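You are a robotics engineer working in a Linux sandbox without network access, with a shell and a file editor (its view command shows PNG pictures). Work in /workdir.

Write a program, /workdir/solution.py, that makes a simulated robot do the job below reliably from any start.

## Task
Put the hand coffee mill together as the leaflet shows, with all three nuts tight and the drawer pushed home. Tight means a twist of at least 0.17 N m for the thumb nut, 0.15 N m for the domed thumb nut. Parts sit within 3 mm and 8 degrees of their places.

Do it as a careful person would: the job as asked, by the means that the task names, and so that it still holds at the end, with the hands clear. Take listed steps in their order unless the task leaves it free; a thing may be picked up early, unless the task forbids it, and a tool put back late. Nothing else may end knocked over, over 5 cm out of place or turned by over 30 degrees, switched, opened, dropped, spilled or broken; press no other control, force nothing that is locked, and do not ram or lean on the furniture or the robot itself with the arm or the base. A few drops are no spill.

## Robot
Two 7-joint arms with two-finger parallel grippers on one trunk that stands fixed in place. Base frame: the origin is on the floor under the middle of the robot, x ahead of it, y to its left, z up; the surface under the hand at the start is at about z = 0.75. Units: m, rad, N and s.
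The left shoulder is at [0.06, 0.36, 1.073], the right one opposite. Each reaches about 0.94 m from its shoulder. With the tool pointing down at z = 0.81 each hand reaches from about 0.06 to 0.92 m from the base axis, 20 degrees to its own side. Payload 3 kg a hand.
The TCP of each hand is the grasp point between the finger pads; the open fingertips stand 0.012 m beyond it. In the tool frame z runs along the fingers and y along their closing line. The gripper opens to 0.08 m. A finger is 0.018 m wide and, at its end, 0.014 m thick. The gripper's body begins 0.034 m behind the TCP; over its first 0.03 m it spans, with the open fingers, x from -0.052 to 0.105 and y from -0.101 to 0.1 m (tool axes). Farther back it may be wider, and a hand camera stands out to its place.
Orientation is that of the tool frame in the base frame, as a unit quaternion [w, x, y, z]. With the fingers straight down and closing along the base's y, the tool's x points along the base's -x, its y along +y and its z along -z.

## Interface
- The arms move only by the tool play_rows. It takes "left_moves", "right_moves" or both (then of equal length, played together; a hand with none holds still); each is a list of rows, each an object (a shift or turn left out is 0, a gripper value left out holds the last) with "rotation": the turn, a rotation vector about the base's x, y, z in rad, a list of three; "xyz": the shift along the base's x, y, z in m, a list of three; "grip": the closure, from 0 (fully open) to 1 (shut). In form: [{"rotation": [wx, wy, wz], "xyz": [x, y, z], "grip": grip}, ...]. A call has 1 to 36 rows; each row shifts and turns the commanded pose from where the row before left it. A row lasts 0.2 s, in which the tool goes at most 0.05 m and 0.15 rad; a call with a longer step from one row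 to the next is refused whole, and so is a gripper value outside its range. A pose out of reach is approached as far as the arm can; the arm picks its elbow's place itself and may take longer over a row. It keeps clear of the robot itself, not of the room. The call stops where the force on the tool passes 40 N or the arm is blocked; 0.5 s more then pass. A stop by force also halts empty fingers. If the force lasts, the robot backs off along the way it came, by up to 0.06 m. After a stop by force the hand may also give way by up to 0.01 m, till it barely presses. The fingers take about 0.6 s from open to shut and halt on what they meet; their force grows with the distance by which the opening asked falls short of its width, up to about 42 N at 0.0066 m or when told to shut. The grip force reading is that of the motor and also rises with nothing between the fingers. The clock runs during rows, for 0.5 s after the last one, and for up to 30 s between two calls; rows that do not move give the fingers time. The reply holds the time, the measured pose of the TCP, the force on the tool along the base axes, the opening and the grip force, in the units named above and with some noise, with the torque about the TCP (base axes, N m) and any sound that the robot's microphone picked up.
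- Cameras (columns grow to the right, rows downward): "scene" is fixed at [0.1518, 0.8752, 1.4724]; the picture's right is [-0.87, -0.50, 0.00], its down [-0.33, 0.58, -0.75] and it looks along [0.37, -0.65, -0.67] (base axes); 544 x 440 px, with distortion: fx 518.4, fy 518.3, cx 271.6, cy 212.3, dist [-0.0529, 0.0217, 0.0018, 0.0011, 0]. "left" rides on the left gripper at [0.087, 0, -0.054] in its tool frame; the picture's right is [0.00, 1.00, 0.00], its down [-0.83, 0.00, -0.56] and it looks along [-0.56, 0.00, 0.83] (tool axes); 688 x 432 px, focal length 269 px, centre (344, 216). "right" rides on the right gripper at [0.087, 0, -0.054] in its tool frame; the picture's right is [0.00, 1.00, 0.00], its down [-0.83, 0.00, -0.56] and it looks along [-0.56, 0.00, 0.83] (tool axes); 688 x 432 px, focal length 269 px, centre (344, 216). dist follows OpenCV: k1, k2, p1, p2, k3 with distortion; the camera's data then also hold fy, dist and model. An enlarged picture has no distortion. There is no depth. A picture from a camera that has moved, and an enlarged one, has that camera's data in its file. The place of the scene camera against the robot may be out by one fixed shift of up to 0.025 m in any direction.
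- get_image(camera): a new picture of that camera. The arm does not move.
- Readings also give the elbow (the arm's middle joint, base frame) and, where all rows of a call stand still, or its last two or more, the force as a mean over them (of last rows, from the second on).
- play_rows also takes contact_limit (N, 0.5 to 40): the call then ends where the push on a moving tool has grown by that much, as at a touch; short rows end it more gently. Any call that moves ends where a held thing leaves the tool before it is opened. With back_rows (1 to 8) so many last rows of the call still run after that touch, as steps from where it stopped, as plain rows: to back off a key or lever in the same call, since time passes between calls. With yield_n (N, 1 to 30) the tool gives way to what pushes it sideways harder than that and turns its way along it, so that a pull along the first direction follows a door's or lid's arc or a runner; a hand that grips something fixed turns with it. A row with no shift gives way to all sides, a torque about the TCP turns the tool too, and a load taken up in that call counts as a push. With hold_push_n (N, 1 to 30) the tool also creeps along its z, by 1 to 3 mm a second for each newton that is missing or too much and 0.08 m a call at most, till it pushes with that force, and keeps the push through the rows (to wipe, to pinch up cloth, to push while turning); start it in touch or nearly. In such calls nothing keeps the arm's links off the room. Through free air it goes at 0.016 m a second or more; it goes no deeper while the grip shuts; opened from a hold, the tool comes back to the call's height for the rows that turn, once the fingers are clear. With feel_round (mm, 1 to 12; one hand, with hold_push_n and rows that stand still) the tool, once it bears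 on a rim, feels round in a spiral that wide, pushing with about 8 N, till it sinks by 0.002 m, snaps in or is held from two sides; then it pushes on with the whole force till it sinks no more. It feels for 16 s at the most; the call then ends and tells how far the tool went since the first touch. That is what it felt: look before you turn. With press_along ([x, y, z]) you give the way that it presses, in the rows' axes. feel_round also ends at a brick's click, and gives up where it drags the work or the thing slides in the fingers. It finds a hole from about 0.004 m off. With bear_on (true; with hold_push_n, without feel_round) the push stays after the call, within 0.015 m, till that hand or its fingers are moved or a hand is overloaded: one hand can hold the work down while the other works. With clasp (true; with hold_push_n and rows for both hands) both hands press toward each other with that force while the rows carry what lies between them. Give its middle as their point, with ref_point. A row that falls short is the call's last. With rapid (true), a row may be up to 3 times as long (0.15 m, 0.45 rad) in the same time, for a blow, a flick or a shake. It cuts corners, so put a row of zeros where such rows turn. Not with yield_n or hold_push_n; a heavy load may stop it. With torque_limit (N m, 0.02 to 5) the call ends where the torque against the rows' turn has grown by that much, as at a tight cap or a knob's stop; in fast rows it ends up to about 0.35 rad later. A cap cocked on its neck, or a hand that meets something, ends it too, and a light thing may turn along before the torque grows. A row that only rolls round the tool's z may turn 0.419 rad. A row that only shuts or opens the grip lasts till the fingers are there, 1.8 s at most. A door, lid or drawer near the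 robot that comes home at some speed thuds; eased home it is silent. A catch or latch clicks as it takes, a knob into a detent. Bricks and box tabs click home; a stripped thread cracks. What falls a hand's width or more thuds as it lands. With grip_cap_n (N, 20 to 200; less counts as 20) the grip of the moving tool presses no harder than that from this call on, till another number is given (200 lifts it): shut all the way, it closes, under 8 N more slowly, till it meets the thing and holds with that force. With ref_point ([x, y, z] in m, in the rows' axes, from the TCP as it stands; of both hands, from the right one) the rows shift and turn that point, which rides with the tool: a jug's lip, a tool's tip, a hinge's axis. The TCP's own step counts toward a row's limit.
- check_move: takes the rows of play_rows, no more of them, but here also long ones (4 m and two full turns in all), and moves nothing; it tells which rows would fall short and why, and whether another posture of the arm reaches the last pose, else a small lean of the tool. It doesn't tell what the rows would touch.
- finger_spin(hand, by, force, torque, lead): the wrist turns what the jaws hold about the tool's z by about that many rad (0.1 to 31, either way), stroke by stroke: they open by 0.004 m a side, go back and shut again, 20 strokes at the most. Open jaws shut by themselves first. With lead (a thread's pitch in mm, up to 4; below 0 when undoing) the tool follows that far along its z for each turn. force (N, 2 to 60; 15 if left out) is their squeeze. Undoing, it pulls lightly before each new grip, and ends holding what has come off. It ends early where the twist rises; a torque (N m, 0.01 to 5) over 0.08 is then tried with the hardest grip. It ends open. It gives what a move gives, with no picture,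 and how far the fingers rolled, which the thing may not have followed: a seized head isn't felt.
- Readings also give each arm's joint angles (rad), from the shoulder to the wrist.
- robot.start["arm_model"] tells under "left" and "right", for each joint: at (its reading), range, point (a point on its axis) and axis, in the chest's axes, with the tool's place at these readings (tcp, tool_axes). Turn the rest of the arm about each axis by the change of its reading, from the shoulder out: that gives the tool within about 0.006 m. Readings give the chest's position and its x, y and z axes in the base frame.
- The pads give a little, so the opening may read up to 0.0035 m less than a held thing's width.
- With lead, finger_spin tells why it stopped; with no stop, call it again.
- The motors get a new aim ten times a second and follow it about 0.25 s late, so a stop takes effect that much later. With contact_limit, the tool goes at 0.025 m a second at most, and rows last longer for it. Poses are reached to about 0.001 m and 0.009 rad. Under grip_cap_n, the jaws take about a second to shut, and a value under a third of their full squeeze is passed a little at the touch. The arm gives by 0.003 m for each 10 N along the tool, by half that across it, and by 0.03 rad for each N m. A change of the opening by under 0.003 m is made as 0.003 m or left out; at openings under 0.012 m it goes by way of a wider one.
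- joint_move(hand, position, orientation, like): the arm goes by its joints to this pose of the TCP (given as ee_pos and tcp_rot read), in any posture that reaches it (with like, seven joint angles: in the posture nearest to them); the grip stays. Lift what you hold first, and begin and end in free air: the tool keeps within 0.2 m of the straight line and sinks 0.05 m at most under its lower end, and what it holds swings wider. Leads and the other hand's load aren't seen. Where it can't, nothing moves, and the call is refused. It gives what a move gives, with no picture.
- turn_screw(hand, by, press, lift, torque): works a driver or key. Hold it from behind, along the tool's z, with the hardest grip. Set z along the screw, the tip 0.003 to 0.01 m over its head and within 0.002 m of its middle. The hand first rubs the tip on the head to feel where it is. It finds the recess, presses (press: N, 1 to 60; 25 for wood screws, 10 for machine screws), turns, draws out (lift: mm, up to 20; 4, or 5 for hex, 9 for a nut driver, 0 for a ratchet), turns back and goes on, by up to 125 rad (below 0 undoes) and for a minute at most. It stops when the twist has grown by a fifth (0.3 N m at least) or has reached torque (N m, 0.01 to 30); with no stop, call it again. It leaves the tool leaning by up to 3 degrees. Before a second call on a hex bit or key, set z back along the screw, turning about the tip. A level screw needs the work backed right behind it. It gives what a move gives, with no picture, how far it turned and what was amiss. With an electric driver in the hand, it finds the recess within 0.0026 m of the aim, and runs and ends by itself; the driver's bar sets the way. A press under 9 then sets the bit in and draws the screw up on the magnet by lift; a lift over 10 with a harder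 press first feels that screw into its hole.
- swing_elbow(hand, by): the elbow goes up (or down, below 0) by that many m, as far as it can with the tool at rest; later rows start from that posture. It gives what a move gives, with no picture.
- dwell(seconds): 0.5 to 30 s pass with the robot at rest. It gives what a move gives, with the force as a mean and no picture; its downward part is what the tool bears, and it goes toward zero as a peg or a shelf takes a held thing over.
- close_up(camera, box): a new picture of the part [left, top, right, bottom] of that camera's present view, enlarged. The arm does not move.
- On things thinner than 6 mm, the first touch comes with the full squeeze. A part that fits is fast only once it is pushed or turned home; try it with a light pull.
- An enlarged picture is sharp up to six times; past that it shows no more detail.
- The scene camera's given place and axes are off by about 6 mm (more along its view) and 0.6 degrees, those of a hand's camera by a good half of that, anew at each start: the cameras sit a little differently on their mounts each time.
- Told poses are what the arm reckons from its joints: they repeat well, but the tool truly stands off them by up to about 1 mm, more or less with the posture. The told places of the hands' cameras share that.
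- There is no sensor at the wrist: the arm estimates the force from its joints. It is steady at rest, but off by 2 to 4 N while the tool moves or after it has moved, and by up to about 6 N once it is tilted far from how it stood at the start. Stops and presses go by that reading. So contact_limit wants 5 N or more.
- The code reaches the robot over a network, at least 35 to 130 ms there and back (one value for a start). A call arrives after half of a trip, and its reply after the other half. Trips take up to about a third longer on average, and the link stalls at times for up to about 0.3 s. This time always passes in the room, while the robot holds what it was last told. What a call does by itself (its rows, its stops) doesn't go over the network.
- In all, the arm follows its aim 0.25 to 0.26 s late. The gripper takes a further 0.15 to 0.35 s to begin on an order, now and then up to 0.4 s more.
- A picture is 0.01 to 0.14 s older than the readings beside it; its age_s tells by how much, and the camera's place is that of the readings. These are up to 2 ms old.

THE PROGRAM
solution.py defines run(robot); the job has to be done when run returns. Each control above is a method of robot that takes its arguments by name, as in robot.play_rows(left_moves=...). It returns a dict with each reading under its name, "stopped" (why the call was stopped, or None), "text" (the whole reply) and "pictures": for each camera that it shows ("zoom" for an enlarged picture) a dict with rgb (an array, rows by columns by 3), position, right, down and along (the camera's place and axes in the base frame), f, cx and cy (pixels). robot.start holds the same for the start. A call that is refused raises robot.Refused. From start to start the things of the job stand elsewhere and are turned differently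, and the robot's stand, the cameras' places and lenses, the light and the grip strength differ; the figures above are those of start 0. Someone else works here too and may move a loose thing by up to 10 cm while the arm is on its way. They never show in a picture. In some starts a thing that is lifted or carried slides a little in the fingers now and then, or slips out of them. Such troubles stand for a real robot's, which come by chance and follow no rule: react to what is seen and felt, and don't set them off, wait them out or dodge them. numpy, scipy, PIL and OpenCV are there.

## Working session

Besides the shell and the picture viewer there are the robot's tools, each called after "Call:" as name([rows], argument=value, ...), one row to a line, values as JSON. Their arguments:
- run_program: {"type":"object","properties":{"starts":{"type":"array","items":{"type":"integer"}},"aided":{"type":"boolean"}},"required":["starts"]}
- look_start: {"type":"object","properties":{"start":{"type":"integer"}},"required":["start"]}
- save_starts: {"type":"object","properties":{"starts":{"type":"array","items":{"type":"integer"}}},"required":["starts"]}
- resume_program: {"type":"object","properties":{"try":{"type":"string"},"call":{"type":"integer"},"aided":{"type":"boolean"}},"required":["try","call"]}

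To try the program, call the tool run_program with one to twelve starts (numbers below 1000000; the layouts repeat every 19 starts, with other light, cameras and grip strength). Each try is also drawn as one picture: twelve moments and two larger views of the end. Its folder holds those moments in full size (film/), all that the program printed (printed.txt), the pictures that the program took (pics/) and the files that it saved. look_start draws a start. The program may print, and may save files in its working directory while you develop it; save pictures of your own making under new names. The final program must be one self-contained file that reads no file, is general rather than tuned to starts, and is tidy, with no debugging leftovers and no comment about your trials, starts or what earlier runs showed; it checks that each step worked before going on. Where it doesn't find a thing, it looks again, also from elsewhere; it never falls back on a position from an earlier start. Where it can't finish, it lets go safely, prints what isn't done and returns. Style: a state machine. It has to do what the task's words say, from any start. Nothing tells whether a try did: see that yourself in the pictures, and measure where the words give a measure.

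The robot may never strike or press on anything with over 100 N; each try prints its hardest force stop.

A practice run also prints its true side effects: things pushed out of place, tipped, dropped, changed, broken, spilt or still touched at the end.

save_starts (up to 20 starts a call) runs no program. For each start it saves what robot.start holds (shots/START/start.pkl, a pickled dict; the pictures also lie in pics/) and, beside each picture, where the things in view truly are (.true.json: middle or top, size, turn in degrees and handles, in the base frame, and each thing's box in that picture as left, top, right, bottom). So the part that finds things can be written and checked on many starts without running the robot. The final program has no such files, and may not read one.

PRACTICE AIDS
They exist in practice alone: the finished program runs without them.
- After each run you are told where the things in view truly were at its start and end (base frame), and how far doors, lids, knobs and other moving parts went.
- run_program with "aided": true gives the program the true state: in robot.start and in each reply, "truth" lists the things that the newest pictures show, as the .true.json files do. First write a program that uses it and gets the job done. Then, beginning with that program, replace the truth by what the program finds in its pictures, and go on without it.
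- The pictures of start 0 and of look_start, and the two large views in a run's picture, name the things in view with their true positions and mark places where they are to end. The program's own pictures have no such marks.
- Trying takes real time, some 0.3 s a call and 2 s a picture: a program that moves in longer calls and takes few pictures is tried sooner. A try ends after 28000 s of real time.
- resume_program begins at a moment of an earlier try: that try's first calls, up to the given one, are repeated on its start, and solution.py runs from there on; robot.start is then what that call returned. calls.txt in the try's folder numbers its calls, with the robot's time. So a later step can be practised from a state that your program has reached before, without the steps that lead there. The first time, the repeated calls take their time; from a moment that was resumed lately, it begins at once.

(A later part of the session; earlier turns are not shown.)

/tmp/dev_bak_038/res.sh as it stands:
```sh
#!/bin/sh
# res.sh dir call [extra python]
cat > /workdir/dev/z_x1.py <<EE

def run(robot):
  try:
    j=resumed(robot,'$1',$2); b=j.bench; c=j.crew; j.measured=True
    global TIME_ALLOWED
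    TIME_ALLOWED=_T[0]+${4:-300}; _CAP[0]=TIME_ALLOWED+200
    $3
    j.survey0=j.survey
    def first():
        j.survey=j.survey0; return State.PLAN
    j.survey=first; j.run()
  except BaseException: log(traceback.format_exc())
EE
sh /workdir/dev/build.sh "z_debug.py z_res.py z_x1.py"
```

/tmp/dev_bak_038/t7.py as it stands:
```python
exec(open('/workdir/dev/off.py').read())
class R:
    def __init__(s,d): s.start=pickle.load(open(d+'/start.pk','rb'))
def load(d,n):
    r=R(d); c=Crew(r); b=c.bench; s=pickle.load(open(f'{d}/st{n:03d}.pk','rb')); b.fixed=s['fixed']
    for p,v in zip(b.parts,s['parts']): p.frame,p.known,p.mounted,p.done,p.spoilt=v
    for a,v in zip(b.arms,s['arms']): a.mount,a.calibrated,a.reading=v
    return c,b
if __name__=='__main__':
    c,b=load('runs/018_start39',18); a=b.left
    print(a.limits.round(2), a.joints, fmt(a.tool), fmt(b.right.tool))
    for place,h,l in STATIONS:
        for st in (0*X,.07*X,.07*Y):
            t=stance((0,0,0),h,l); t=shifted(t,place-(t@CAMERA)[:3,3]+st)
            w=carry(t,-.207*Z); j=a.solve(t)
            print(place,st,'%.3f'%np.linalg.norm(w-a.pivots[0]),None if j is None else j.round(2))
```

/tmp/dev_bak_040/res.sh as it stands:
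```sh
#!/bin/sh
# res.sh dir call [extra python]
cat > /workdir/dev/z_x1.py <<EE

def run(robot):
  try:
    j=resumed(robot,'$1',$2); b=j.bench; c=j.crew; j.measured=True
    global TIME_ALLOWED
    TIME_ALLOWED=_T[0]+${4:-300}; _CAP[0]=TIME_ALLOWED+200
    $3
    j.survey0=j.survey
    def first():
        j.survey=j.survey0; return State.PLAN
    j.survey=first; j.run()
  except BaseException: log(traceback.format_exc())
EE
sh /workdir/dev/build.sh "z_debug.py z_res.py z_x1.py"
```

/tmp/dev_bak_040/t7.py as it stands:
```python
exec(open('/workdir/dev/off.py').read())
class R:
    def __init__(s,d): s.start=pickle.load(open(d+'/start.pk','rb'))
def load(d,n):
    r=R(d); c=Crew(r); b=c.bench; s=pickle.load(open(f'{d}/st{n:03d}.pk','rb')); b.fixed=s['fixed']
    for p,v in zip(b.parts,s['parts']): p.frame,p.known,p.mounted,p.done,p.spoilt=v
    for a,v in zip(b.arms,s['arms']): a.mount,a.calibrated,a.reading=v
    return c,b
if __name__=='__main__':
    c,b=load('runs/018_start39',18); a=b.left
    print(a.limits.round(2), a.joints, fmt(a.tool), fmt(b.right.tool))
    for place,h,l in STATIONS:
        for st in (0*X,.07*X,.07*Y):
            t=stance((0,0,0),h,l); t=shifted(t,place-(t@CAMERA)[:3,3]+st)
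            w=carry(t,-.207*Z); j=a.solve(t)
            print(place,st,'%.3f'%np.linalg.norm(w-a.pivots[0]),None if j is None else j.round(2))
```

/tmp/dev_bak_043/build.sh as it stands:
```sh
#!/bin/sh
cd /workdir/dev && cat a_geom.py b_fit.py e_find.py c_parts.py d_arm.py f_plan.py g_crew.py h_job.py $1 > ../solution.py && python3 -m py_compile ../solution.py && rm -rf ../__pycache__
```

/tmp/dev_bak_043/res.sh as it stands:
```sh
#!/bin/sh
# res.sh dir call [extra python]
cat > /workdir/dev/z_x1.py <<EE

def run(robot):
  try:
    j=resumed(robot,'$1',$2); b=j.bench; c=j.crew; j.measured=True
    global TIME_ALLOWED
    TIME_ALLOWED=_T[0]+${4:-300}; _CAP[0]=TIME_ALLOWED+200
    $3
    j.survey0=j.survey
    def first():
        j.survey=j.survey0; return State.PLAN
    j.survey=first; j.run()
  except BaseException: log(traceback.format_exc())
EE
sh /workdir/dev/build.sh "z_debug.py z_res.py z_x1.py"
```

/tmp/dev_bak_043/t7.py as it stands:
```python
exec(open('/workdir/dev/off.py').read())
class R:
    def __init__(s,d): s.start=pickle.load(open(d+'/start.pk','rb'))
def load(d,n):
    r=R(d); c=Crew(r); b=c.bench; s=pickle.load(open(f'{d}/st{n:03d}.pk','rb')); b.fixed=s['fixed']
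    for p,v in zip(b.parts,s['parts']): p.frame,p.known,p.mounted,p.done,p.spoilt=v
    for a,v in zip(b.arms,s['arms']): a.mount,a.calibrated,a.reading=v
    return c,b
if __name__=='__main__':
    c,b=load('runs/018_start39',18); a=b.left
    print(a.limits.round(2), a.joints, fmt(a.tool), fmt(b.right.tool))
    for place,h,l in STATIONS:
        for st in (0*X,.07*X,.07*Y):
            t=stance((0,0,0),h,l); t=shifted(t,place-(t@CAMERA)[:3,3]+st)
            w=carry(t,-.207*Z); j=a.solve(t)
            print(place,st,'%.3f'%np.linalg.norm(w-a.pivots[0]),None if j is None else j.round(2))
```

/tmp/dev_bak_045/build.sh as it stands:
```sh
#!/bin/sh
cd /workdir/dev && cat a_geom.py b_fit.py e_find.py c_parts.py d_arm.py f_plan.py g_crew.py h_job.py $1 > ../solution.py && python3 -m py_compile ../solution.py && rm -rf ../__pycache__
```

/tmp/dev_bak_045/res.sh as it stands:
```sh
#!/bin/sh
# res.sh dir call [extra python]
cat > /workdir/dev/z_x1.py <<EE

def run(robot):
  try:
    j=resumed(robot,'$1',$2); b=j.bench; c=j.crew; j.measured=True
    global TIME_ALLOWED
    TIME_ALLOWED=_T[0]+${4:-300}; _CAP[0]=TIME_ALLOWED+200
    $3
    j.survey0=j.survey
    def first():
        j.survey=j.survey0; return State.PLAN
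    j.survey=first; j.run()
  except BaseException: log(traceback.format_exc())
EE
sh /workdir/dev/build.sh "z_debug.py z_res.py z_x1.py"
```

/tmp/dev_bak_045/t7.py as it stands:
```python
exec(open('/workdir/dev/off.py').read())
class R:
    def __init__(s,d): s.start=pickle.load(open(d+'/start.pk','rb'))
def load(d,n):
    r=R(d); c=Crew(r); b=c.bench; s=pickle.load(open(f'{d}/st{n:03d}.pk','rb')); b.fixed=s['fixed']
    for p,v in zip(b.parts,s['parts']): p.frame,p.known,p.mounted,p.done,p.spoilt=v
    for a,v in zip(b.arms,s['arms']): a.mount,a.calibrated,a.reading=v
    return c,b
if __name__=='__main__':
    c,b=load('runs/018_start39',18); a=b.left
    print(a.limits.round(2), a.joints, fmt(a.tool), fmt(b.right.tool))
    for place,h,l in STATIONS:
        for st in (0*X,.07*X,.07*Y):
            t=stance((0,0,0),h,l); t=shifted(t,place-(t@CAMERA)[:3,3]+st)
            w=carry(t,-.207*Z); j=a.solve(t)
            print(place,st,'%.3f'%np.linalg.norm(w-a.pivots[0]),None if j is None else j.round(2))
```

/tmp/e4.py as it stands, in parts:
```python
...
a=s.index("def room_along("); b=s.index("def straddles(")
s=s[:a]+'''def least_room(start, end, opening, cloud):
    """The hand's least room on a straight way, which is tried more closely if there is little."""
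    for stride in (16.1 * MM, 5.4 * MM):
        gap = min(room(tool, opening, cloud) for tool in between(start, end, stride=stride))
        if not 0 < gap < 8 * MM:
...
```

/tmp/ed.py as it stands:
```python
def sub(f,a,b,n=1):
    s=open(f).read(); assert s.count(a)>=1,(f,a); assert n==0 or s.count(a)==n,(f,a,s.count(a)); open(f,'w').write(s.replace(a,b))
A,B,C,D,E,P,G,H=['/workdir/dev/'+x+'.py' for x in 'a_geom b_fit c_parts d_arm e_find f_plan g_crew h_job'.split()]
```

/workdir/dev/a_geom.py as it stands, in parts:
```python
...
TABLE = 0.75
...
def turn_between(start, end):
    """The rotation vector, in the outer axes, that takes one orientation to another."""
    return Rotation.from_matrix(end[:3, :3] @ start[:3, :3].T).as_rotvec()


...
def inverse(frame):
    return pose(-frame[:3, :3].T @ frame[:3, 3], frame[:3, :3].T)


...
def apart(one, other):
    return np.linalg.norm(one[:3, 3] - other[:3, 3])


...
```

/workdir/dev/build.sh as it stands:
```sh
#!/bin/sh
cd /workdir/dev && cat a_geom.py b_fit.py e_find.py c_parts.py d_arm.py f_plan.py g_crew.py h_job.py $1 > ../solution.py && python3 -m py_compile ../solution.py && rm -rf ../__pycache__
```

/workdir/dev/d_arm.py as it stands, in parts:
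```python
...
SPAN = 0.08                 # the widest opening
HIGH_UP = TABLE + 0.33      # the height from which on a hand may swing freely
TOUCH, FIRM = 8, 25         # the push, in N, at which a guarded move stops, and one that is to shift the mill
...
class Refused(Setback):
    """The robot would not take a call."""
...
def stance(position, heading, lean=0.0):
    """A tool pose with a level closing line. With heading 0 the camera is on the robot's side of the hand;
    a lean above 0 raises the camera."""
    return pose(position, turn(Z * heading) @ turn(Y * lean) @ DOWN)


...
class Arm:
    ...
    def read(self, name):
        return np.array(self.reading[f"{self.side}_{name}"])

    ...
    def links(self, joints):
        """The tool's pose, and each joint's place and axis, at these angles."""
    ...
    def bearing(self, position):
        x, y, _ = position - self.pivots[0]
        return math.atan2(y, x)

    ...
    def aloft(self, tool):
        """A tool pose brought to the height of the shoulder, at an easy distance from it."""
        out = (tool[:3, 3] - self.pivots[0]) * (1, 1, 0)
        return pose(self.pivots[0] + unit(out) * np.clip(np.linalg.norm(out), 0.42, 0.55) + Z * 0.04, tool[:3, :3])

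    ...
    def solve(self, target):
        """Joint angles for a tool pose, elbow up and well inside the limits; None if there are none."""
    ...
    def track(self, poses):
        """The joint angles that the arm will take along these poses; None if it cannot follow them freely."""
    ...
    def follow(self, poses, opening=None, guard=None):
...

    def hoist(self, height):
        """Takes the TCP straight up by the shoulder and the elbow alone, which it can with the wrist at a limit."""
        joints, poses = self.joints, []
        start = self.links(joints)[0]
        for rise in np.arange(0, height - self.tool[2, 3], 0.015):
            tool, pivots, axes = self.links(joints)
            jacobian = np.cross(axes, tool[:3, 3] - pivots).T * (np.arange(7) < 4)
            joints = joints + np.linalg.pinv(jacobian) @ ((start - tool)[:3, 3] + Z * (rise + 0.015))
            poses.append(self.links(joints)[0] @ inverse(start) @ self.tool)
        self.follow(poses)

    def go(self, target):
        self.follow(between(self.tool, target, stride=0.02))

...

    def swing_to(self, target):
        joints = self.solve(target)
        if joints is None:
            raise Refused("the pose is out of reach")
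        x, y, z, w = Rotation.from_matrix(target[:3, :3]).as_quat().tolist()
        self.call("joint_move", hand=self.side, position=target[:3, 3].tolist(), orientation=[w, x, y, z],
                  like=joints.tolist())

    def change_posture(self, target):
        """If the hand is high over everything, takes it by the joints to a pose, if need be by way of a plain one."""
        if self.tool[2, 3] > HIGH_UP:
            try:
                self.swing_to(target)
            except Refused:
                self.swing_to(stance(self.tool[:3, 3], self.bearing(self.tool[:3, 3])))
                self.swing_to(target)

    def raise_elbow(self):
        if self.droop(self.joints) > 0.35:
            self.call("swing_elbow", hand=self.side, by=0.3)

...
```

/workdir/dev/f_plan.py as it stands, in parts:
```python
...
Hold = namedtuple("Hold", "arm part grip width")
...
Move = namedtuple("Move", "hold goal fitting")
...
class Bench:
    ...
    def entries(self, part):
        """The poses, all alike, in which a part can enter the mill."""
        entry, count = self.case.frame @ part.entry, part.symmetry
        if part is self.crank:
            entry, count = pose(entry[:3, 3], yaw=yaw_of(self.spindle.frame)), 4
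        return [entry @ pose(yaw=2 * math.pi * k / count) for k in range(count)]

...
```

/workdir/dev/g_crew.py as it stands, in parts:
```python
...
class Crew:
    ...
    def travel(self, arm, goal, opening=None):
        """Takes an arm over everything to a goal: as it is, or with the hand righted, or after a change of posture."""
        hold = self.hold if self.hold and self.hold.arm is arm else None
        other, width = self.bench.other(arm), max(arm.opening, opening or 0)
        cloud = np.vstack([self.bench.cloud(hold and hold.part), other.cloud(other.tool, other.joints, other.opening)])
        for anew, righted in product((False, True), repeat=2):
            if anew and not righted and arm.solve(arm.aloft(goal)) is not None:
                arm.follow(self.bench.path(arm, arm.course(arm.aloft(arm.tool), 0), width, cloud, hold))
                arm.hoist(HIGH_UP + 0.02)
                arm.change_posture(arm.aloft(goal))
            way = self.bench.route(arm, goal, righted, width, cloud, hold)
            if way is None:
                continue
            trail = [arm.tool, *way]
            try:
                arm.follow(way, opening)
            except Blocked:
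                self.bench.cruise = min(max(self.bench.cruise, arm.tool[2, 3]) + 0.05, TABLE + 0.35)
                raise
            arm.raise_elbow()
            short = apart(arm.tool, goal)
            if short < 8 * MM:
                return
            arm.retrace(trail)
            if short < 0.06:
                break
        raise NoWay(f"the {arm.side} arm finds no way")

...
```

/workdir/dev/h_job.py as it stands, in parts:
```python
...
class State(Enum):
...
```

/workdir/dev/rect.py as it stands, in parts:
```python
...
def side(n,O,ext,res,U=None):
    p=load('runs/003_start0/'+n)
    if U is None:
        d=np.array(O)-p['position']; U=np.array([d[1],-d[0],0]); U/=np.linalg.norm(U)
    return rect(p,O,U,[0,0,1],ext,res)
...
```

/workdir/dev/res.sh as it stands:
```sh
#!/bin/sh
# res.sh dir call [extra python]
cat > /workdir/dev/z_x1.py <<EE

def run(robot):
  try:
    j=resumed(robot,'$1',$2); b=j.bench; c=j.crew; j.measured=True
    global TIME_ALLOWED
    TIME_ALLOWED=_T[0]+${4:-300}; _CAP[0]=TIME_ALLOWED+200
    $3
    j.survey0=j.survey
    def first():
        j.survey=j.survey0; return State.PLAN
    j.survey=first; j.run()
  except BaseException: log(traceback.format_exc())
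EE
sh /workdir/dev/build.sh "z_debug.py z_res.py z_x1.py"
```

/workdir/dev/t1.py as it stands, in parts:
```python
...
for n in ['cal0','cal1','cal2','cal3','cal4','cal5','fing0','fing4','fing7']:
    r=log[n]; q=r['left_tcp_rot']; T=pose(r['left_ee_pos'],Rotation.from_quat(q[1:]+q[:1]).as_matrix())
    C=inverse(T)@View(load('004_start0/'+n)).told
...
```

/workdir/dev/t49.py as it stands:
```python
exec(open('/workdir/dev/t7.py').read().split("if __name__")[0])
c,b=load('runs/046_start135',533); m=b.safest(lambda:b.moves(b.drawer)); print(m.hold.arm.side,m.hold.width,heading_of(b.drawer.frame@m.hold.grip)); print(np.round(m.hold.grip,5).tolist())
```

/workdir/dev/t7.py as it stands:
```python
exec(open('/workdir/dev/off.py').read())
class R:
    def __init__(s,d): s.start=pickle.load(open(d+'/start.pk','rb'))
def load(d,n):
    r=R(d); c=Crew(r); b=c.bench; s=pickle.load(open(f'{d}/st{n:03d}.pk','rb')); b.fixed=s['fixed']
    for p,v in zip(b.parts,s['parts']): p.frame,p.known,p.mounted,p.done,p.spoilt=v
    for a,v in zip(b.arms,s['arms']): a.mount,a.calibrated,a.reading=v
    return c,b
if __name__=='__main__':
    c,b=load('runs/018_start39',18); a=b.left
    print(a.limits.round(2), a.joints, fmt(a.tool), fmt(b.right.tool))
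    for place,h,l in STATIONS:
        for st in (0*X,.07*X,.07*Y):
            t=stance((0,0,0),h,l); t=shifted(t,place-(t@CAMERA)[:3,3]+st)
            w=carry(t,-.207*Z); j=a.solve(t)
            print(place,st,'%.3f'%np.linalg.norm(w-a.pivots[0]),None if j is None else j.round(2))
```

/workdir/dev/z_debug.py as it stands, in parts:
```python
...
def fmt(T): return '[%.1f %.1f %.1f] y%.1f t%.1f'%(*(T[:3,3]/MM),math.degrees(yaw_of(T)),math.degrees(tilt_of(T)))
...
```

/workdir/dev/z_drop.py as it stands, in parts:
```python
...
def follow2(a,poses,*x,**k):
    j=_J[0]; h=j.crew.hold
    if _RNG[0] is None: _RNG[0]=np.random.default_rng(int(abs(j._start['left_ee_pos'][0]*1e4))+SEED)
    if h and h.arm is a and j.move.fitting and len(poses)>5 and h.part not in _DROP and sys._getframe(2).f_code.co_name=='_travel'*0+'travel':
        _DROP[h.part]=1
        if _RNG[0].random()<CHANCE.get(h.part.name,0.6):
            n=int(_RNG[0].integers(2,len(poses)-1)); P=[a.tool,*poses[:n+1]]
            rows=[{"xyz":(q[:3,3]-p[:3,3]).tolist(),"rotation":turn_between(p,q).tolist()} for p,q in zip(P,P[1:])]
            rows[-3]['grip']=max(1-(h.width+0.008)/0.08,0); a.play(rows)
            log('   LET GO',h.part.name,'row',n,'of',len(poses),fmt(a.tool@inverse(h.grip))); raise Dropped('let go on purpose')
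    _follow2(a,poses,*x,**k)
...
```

```bash
cd /workdir; head -24 runs/047_start135/log.txt | cut -c1-330; tail -8 runs/047_start135/log.txt | cut -c1-300; grep -h "joint_move" runs/04[3-6]*/log.txt | awk '{print $3,$4,$6}' | sort | uniq -c
```

```text
 977.0 c550 CARRY drawer
 981.4 c553    REFUSED joint_move it found no way there; nothing moved
 981.4 c554    REFUSED joint_move it found no way there; nothing moved
 981.4 c554    travel: joint_move was refused: it found no way there; nothing moved from [452.4 263.8 887.8] y100.1 t162.8 h-1.39 [-0.36, 0.34, 0.43, 2.2, -2.86, -0.57, 1.55] to [478.4 369.0 815.1] y100.1 t162.6 h-1.39 now [450.9 263.6 1101.6] y89.7 t144.7
 981.4 c554   SETBACK joint_move was refused: it found no way there; nothing moved
 981.4 c554 RECOVER drawer
 981.4 c554 CARRY drawer
 982.7 c556    REFUSED joint_move it found no way there; nothing moved
 982.7 c557    REFUSED joint_move it found no way there; nothing moved
 982.7 c557    travel: joint_move was refused: it found no way there; nothing moved from [450.9 263.6 1101.6] y89.7 t144.7 h-1.52 [-0.32, -0.4, 0.46, 2.34, -2.86, -0.57, 1.56] to [455.4 267.5 799.8] y92.7 t162.7 h-1.52 now [459.4 261.1 1105.3] y89.6 t144.3
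 982.7 c557   SETBACK joint_move was refused: it found no way there; nothing moved
 982.7 c557 RECOVER drawer
 982.7 c557 CARRY drawer
 983.8 c559    REFUSED joint_move it found no way there; nothing moved
 983.8 c560    REFUSED joint_move it found no way there; nothing moved
 983.8 c560    travel: joint_move was refused: it found no way there; nothing moved from [459.4 261.1 1105.3] y89.6 t144.3 h-1.52 [-0.34, -0.38, 0.48, 2.31, -2.86, -0.56, 1.56] to [463.9 264.9 799.8] y92.8 t162.7 h-1.52 now [468.7 259.5 1111.0] y89.7 t143.7
 983.8 c560   SETBACK joint_move was refused: it found no way there; nothing moved
 983.8 c560 RECOVER drawer
 983.8 c560 CARRY drawer
 984.9 c562    REFUSED joint_move it found no way there; nothing moved
 984.9 c563    REFUSED joint_move it found no way there; nothing moved
 984.9 c563    travel: joint_move was refused: it found no way there; nothing moved from [468.7 259.5 1111.0] y89.7 t143.7 h-1.52 [-0.36, -0.36, 0.49, 2.28, -2.87, -0.57, 1.57] to [401.8 286.1 799.8] y33.2 t162.7 h-2.56 now [468.5 259.3 1111.0] y89.7 t143.7
 984.9 c563   SETBACK joint_move was refused: it found no way there; nothing moved
 984.9 c563 RECOVER drawer
 996.3 c593    travel: joint_move was refused: it found no way there; nothing moved from [468.5 259.4 1113.2] y89.7 t143.7 h-1.52 [-0.36, -0.37, 0.49, 2.27, -2.87, -0.57, 1.57] to [401.8 286.1 799.8] y33.2 t162.7 h-2.56 now [468.5 259.4 1113.2] y89.7 t143.7
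 996.3 c593   SETBACK joint_move was refused: it found no way there; nothing moved
 996.3 c593 LEAVE drawer
1011.3 c595    call play_rows 7.1s stopped in row 32 (left hand): the force on the tool changed by as much as was asked; the commanded pose now lies on the row's line, as far along as the tool got  q [-0.2, 0.35, 0.38, 2.55, -2.84, 0.39, 1.38]
1011.3 c595    track [-0.63  0.52  0.71  2.56 -2.71  0.51  1.05] real [-0.2   0.35  0.38  2.55 -2.84  0.39  1.38]
1011.3 c595    feel short 16.9 F [-0.1, -1.8, -1.9] side [-0.4 -0.1 16.9]
1013.2 c596    grip 17.8 1.4
1018.9 c598    call swing_elbow 1.0s None  q [-0.21, -0.71, -0.29, 2.49, -0.2, 1.34, -0.4]
     30 call joint_move None
```

```bash
cd /workdir; cat > /tmp/e2.py <<'EE'
exec(open('/tmp/ed.py').read())
s=open(D).read()
i=s.index('    def hoist(self, height):'); j=s.index('    def go(self, target):')
s=s[:i]+'''    def unbend(self, height, wrist):
        """Takes the TCP straight up to a height, if it is under it, while the three joints of the wrist go to some
        angles. Shoulder and elbow do the lifting, so the arm can follow even with the wrist at a limit."""
        joints, poses = self.joints, []
        start, rise, bend = self.links(joints)[0], max(height - self.tool[2, 3], 0), wrist - joints[4:]
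        count = math.ceil(rise / 0.015 + np.abs(bend).sum() / 0.08)
        for step in range(1, count + 1):
            joints[4:] += bend / count
            for _ in range(2):
                tool, pivots, axes = self.links(joints)
                jacobian = np.cross(axes[:4], tool[:3, 3] - pivots[:4]).T
                joints[:4] += np.linalg.pinv(jacobian) @ ((start - tool)[:3, 3] + Z * rise * step / count)
            poses.append(self.links(joints)[0] @ inverse(start) @ self.tool)
        self.follow(poses)

'''+s[j:]
open(D,'w').write(s)
sub(G,'''                arm.hoist(HIGH_UP + 0.02)
''','')
sub(D,'''        """If the hand is high over everything, takes it by the joints to a pose, if need be by way of a plain one."""
        if self.tool[2, 3] > HIGH_UP:
            try:
                self.swing_to(target)
            except Refused:
                self.swing_to(stance(self.tool[:3, 3], self.bearing(self.tool[:3, 3])))
                self.swing_to(target)
''','''        """Takes the hand high over everything and by the joints to a pose, if need be by way of a plain one."""
        self.unbend(HIGH_UP, np.clip(self.joints, *(self.limits + (0.3, -0.3)).T)[4:])
        try:
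            self.swing_to(target)
        except Refused:
            self.swing_to(stance(self.tool[:3, 3], self.bearing(self.tool[:3, 3])))
            self.swing_to(target)
''')
sub(D,'HIGH_UP = TABLE + 0.33 ','HIGH_UP = TABLE + 0.35 ')
EE
python3 /tmp/e2.py; cat > /tmp/r135.sh <<'EE'
sh dev/res.sh 046_start135 550 "SETBACKS_A_STEP=-2; g=np.array([[-2e-05, -1.0, -5e-05, 0.0376], [-0.9546, -0.0, 0.29789, 0.01798], [-0.29789, 5e-05, -0.9546, 0.03583], [0.0, 0.0, 0.0, 1.0]]); g[:3,:3]=Rotation.from_matrix(g[:3,:3]).as_matrix(); c.hold=Hold(b.left,b.drawer,g,0.0048); j.move=Move(c.hold,b.entries(b.drawer)[0],True); j.plan0=j.plan; j.plan=lambda:(setattr(j,'plan',j.plan0),State.CARRY)[1]" 300
EE
sh /tmp/r135.sh
```

```text
(no output)
```

Call:
resume_program(try="046_start135", call=550)

```text
start 135: the program ran to its end; ended at 1021 s after 52 calls; force stops 0; side effects: none; picture: runs/048_start135/film.png
truly, at the start (base frame, m): mill case middle [0.657, 0.207, 0.802], turned -170.0 degrees; burr spindle middle [0.522, 0.325, 0.808], turned -53.0 degrees; ring burr middle [0.606, 0.409, 0.765], turned 15.0 degrees; hopper middle [0.667, 0.592, 0.777], turned 137.0 degrees; thrust collar middle [0.682, 0.371, 0.754], turned 58.0 degrees; crank middle [0.429, 0.275, 0.769], turned -64.0 degrees; grounds drawer middle [0.849, -0.067, 0.771], turned -55.0 degrees; thumb nut middle [0.673, 0.05, 0.759], turned 152.0 degrees; thumb nut middle [0.471, 0.05, 0.759], turned 157.0 degrees; domed thumb nut middle [0.604, -0.068, 0.76], turned 22.0 degrees; mint syrup middle [0.558, -0.24, 0.816], turned -87.0 degrees; vanilla syrup middle [0.628, -0.165, 0.816], turned -84.0 degrees
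truly, at the end (base frame, m): mill case middle [0.656, 0.204, 0.802], turned -170.0 degrees; hopper middle [0.656, 0.204, 0.864], turned 55.0 degrees; thrust collar middle [0.655, 0.204, 0.895], turned -21.0 degrees; crank middle [0.612, 0.194, 0.918], turned -168.0 degrees; grounds drawer middle [0.534, 0.255, 0.778], turned -171.0 degrees; thumb nut middle [0.703, 0.271, 0.85], turned -35.0 degrees; thumb nut middle [0.609, 0.137, 0.85], turned 89.0 degrees; domed thumb nut middle [0.655, 0.203, 0.919], turned 46.0 degrees
drawer: joint_move was refused: it found no way there; nothing moved
drawer: joint_move was refused: it found no way there; nothing moved
drawer: joint_move was refused: it found no way there; nothing moved
drawer: joint_move was refused: it found no way there; nothing moved
drawer: joint_move was refused: it found no way there; nothing moved
drawer: joint_move was refused: it found no way there; nothing moved
drawer: joint_move was refused: it found no way there; nothing moved
drawer: joint_move was refused: it found no way there; nothing moved
drawer: joint_move was refused: it found no way there; nothing moved
drawer: joint_move was refused: it found no way there; nothing moved
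drawer: joint_move was refused: it found no way there; nothing moved
drawer: joint_move was refused: it found no way there; nothing moved
drawer: joint_move was refused: it found no way there; nothing moved
drawer: joint_move was refused: it found no way there; nothing moved
Not done: drawer.
```

```bash
cd /workdir; head -14 runs/048_start135/log.txt | cut -c1-330
```

```text
 977.0 c550 CARRY drawer
 982.9 c552    track [-0.31 -0.6   0.42  2.56 -2.62 -0.28  1.6 ] real [-0.36 -0.62  0.42  2.58 -2.46 -0.29  1.42]
 982.9 c553    REFUSED joint_move it found no way there; nothing moved
 982.9 c554    REFUSED joint_move it found no way there; nothing moved
 982.9 c554    travel: joint_move was refused: it found no way there; nothing moved from [452.4 263.8 887.8] y100.1 t162.8 h-1.39 [-0.36, 0.34, 0.43, 2.2, -2.86, -0.57, 1.55] to [478.4 369.0 815.1] y100.1 t162.6 h-1.39 now [451.3 263.3 1100.9] y101.0 t128.8
 982.9 c554   SETBACK joint_move was refused: it found no way there; nothing moved
 982.9 c554 RECOVER drawer
 982.9 c554 CARRY drawer
 984.9 c557    REFUSED joint_move it found no way there; nothing moved
 984.9 c558    REFUSED joint_move it found no way there; nothing moved
 984.9 c558    travel: joint_move was refused: it found no way there; nothing moved from [451.3 263.3 1100.9] y101.0 t128.8 h-1.08 [-0.36, -0.62, 0.42, 2.58, -2.46, -0.29, 1.42] to [458.1 282.7 799.8] y88.3 t162.7 h-1.60 now [468.1 259.8 1113.1] y100.5 t126.9
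 984.9 c558   SETBACK joint_move was refused: it found no way there; nothing moved
 984.9 c558 RECOVER drawer
 984.9 c558 CARRY drawer
```

```bash
cd /workdir; cat > /tmp/e3.py <<'EE'
exec(open('/tmp/ed.py').read())
s=open(D).read()
i=s.index('    def unbend(self, height, wrist):'); j=s.index('    def go(self, target):')
s=s[:i]+s[j:]
i=s.index('    def swing_to(self, target):'); j=s.index('    def raise_elbow(self):')
s=s[:i]+'''    def mimic(self, postures):
        """Leads the tool along the poses that it has as the joints go evenly from one of some postures to the next."""
        postures, offset = [self.joints, *postures], inverse(self.links(self.joints)[0]) @ self.tool
        legs = (np.linspace(a, b, math.ceil(np.abs(b - a).sum() / 0.06) + 1)[1:] for a, b in zip(postures, postures[1:]))
        self.follow([self.links(joints)[0] @ offset for leg in legs for joints in leg])

    def hoist(self):
        """Takes the TCP straight up by the shoulder and the elbow alone, which it can with the wrist at a limit."""
        postures, start = [self.joints], self.links(self.joints)[0]
        for rise in np.arange(0.015, HIGH_UP - self.tool[2, 3], 0.015):
            tool, pivots, axes = self.links(postures[-1])
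            jacobian = np.cross(axes, tool[:3, 3] - pivots).T * (np.arange(7) < 4)
            postures.append(postures[-1] + np.linalg.pinv(jacobian) @ ((start - tool)[:3, 3] + Z * rise))
        self.mimic(postures[1:])

    def change_posture(self, target):
        """Takes the hand high over everything, and there by the joints to a pose that it can reach. Where the robot
        finds no way itself, the wrist is first bent to its usual side."""
        self.hoist()
        joints, (x, y, z, w) = self.solve(target), Rotation.from_matrix(target[:3, :3]).as_quat().tolist()
        try:
            self.call("joint_move", hand=self.side, position=target[:3, 3].tolist(), orientation=[w, x, y, z],
                      like=joints.tolist())
        except Refused:
            self.mimic([np.where(np.arange(7) == 5, max(self.joints[5], 0.7), self.joints), joints])

'''+s[j:]
open(D,'w').write(s)
sub(D,'HIGH_UP = TABLE + 0.35 ','HIGH_UP = TABLE + 0.36 ')
EE
python3 /tmp/e3.py; grep -n "swing_to" dev/[a-h]_*.py dev/z_*.py; cat > dev/t48.py <<'EE'
exec(open('/workdir/dev/t7.py').read().split("if __name__")[0])
c,b=load('runs/046_start135',550); a=b.left
print(a.joints,fmt(a.tool))
def fol(poses,*x,**k):
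    P=[a.tool,*poses]; t=a.track(poses)
    for i,(p,q) in enumerate(zip(P,P[1:])):
        if i%6==0: print(fmt(q),round(apart(p,q),3),round(np.linalg.norm(turn_between(p,q)),3),t and t[i].round(2))
    print(len(poses),t and t[-1].round(2)); x,y,z,w=Rotation.from_matrix(P[-1][:3,:3]).as_quat()
    if t: a.reading.update({'left_ee_pos':P[-1][:3,3],'left_tcp_rot':[w,x,y,z],'left_joint angles':t[-1]})
def call(*x,**k): raise Refused('x')
a.follow=fol; a.call=call; a.change_posture(a.aloft(stance((.478,.369,.815),-1.39,-.3)))
EE
OMP_NUM_THREADS=1 python3 dev/t48.py; sh /tmp/r135.sh
```

```text
[-0.363  0.342  0.428  2.203 -2.857 -0.574  1.552] [452.4 264.1 887.8] yaw 100.1 tilt 162.76
[452.3 264.1 895.2] yaw 99.5 tilt 163.04 0.007 0.02 [-0.36  0.34  0.43  2.2  -2.86 -0.57  1.55]
[452.1 264.0 940.1] yaw 96.0 tilt 163.42 0.008 0.022 [-0.36  0.17  0.45  2.25 -2.86 -0.58  1.55]
[452.1 264.0 985.2] yaw 93.1 tilt 160.76 0.008 0.023 [-0.36  0.    0.47  2.29 -2.86 -0.58  1.55]
[452.0 264.0 1030.2] yaw 91.2 tilt 155.57 0.008 0.023 [-0.35 -0.15  0.47  2.32 -2.86 -0.58  1.56]
24 [-0.33 -0.38  0.46  2.33 -2.86 -0.58  1.56]
[464.6 264.3 1100.5] yaw 89.8 tilt 142.54 0.013 0.058 [-0.33 -0.38  0.46  2.33 -2.86 -0.58  1.56]
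[535.8 267.7 1132.2] yaw 90.0 tilt 122.75 0.013 0.058 [-0.33 -0.38  0.46  2.33 -2.86 -0.23  1.55]
[591.9 273.0 1186.1] yaw 90.3 tilt 102.90 0.013 0.058 [-0.32 -0.38  0.45  2.33 -2.86  0.12  1.55]
[626.1 279.6 1255.9] yaw 90.5 tilt 83.04 0.013 0.058 [-0.34 -0.38  0.47  2.33 -2.87  0.47  1.56]
[633.4 292.6 1296.2] yaw 94.0 tilt 72.86 0.003 0.02 [-0.36 -0.39  0.49  2.33 -2.82  0.7   1.52]
[632.2 312.4 1298.8] yaw 100.9 tilt 73.08 0.003 0.02 [-0.41 -0.4   0.51  2.33 -2.67  0.71  1.39]
[629.6 333.0 1299.3] yaw 107.9 tilt 74.25 0.004 0.021 [-0.45 -0.41  0.53  2.33 -2.51  0.72  1.26]
[625.8 353.9 1297.6] yaw 114.9 tilt 76.36 0.004 0.021 [-0.48 -0.42  0.54  2.33 -2.36  0.72  1.11]
[620.5 374.6 1293.5] yaw 121.7 tilt 79.37 0.004 0.022 [-0.52 -0.43  0.55  2.33 -2.2   0.72  0.96]
[613.9 394.6 1287.1] yaw 128.1 tilt 83.20 0.004 0.022 [-0.54 -0.44  0.56  2.34 -2.04  0.72  0.8 ]
[606.0 413.3 1278.3] yaw 133.8 tilt 87.75 0.004 0.022 [-0.56 -0.45  0.55  2.34 -1.87  0.73  0.64]
[596.9 430.3 1267.4] yaw 138.6 tilt 92.94 0.004 0.023 [-0.56 -0.45  0.54  2.35 -1.71  0.74  0.47]
[586.7 445.0 1254.6] yaw 142.3 tilt 98.68 0.004 0.023 [-0.55 -0.45  0.52  2.36 -1.55  0.76  0.3 ]
[575.7 457.1 1240.1] yaw 144.7 tilt 104.89 0.004 0.023 [-0.53 -0.45  0.49  2.37 -1.39  0.79  0.13]
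[564.1 466.2 1224.4] yaw 145.7 tilt 111.49 0.004 0.024 [-0.51 -0.45  0.46  2.38 -1.23  0.83 -0.04]
[552.2 472.0 1207.9] yaw 145.1 tilt 118.43 0.003 0.024 [-0.47 -0.44  0.42  2.39 -1.08  0.86 -0.2 ]
[540.4 474.3 1191.2] yaw 142.9 tilt 125.66 0.003 0.024 [-0.43 -0.44  0.37  2.39 -0.94  0.9  -0.35]
[528.8 473.1 1174.7] yaw 139.3 tilt 133.13 0.003 0.025 [-0.39 -0.43  0.32  2.39 -0.8   0.94 -0.5 ]
[517.9 468.5 1159.0] yaw 134.5 tilt 140.81 0.003 0.025 [-0.34 -0.43  0.27  2.39 -0.66  0.98 -0.65]
[507.9 460.5 1144.7] yaw 129.1 tilt 148.66 0.003 0.026 [-0.29 -0.42  0.22  2.4  -0.53  1.01 -0.79]
[499.1 449.5 1132.3] yaw 123.6 tilt 156.65 0.003 0.026 [-0.24 -0.42  0.16  2.4  -0.4   1.05 -0.93]
[491.7 435.8 1122.3] yaw 118.3 tilt 164.75 0.003 0.026 [-0.2  -0.42  0.1   2.4  -0.26  1.07 -1.07]
[486.1 420.0 1115.1] yaw 113.3 tilt 172.82 0.003 0.027 [-0.15 -0.42  0.05  2.41 -0.13  1.1  -1.2 ]
[482.2 402.7 1111.1] yaw 108.7 tilt 177.33 0.003 0.027 [-0.1  -0.42 -0.01  2.41  0.    1.12 -1.34]
[480.2 384.4 1110.7] yaw 104.2 tilt 169.80 0.003 0.028 [-0.05 -0.43 -0.07  2.42  0.13  1.13 -1.48]
150 [ 0.01 -0.43 -0.13  2.42  0.27  1.14 -1.61]
```

Call:
resume_program(try="046_start135", call=550)

```text
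start 135: the program ran to its end; ended at 1053 s after 38 calls; force stops 0; side effects: none; picture: runs/049_start135/film.png
truly, at the start (base frame, m): mill case middle [0.657, 0.207, 0.802], turned -170.0 degrees; burr spindle middle [0.522, 0.325, 0.808], turned -53.0 degrees; ring burr middle [0.606, 0.409, 0.765], turned 15.0 degrees; hopper middle [0.667, 0.592, 0.777], turned 137.0 degrees; thrust collar middle [0.682, 0.371, 0.754], turned 58.0 degrees; crank middle [0.429, 0.275, 0.769], turned -64.0 degrees; grounds drawer middle [0.849, -0.067, 0.771], turned -55.0 degrees; thumb nut middle [0.673, 0.05, 0.759], turned 152.0 degrees; thumb nut middle [0.471, 0.05, 0.759], turned 157.0 degrees; domed thumb nut middle [0.604, -0.068, 0.76], turned 22.0 degrees; mint syrup middle [0.558, -0.24, 0.816], turned -87.0 degrees; vanilla syrup middle [0.628, -0.165, 0.816], turned -84.0 degrees
truly, at the end (base frame, m): mill case middle [0.656, 0.204, 0.802], turned -170.0 degrees; hopper middle [0.656, 0.204, 0.864], turned 55.0 degrees; thrust collar middle [0.655, 0.204, 0.895], turned -21.0 degrees; crank middle [0.612, 0.196, 0.918], turned -169.0 degrees; grounds drawer middle [0.652, 0.223, 0.783], turned -170.0 degrees; thumb nut middle [0.703, 0.271, 0.85], turned -35.0 degrees; thumb nut middle [0.609, 0.137, 0.85], turned 89.0 degrees; domed thumb nut middle [0.655, 0.204, 0.919], turned 44.0 degrees
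The mill is put together.
```

```bash
cd /workdir; head -34 runs/049_start135/log.txt | cut -c1-230
```

```text
 977.0 c550 CARRY drawer
 983.4 c553    REFUSED joint_move it found no way there; nothing moved
1016.5 c558    track [-0.   -0.43 -0.13  2.42  0.27  1.15 -1.62] real [ 0.36 -0.48 -0.45  2.43  0.11  1.11 -1.49]
1023.6 c560 SEAT drawer
1023.6 c561    fit d000 match drawer met 0.67 d [ 0.2 -0.3 -0.1] [-0.3  0.1  0.1] [620.6 404.0 768.7] y-169.7 t0.3
1034.6 c571    feel short -0.5 F [-0.8, -0.1, 1.1] side [-0.1 -0.6  0. ]
1035.8 c572    grip 13.6 0.0
1038.2 c574 CHECK drawer
1038.2 c575    fit d001 sight_case case met 0.72 d [-0.8  0.1  0.8] [ 0.  -0.1 -0.2] [655.3 203.6 749.6] y-170.1 t0.1
1038.2 c576    fit d002 match drawer met 0.63 d [-0.2 -1.5 -0.5] [-0.2  0.  -0.5] rel [0.5 -107.3 12.3] y-0.4 t0.2
1038.2 c576 PLAN drawer
1038.2 c576 PUSH drawer
1040.0 c578    fit d003 sight_case case met 0.83 d [ 0.7 -0.8 -0.1] [-0.1 -0.1 -0.2] [656.0 202.8 749.5] y-170.3 t0.1
1040.0 c579    fit d004 match drawer met 0.67 d [-0.9 -0.6 -0.9] [-0.6 -0.3  0.6] rel [1.0 -106.9 11.9] y0.2 t0.7
1045.2 c581    feel short 1.3 F [-1.3, 4.8, 0.3] side [-0.4  1.2  0.2]
1048.4 c584    fit d005 sight_case case met 0.82 d [-0.5 -0.3  0. ] [-0.1 -0.1 -0. ] [655.6 202.5 749.5] y-170.3 t0.1
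1048.4 c585    fit d006 match drawer met 0.70 d [-0.7  0.9 -0.6] [1.2 0.3 0.5] rel [0.6 -65.4 12.2] y0.5 t1.2
1048.4 c585 PLAN drawer
1048.4 c585 LEAVE drawer
```

```bash
cd /workdir; sh dev/build.sh z_debug.py; rm -rf /tmp/dev_bak_050; cp -r dev /tmp/dev_bak_050
```

```text
(no output)
```

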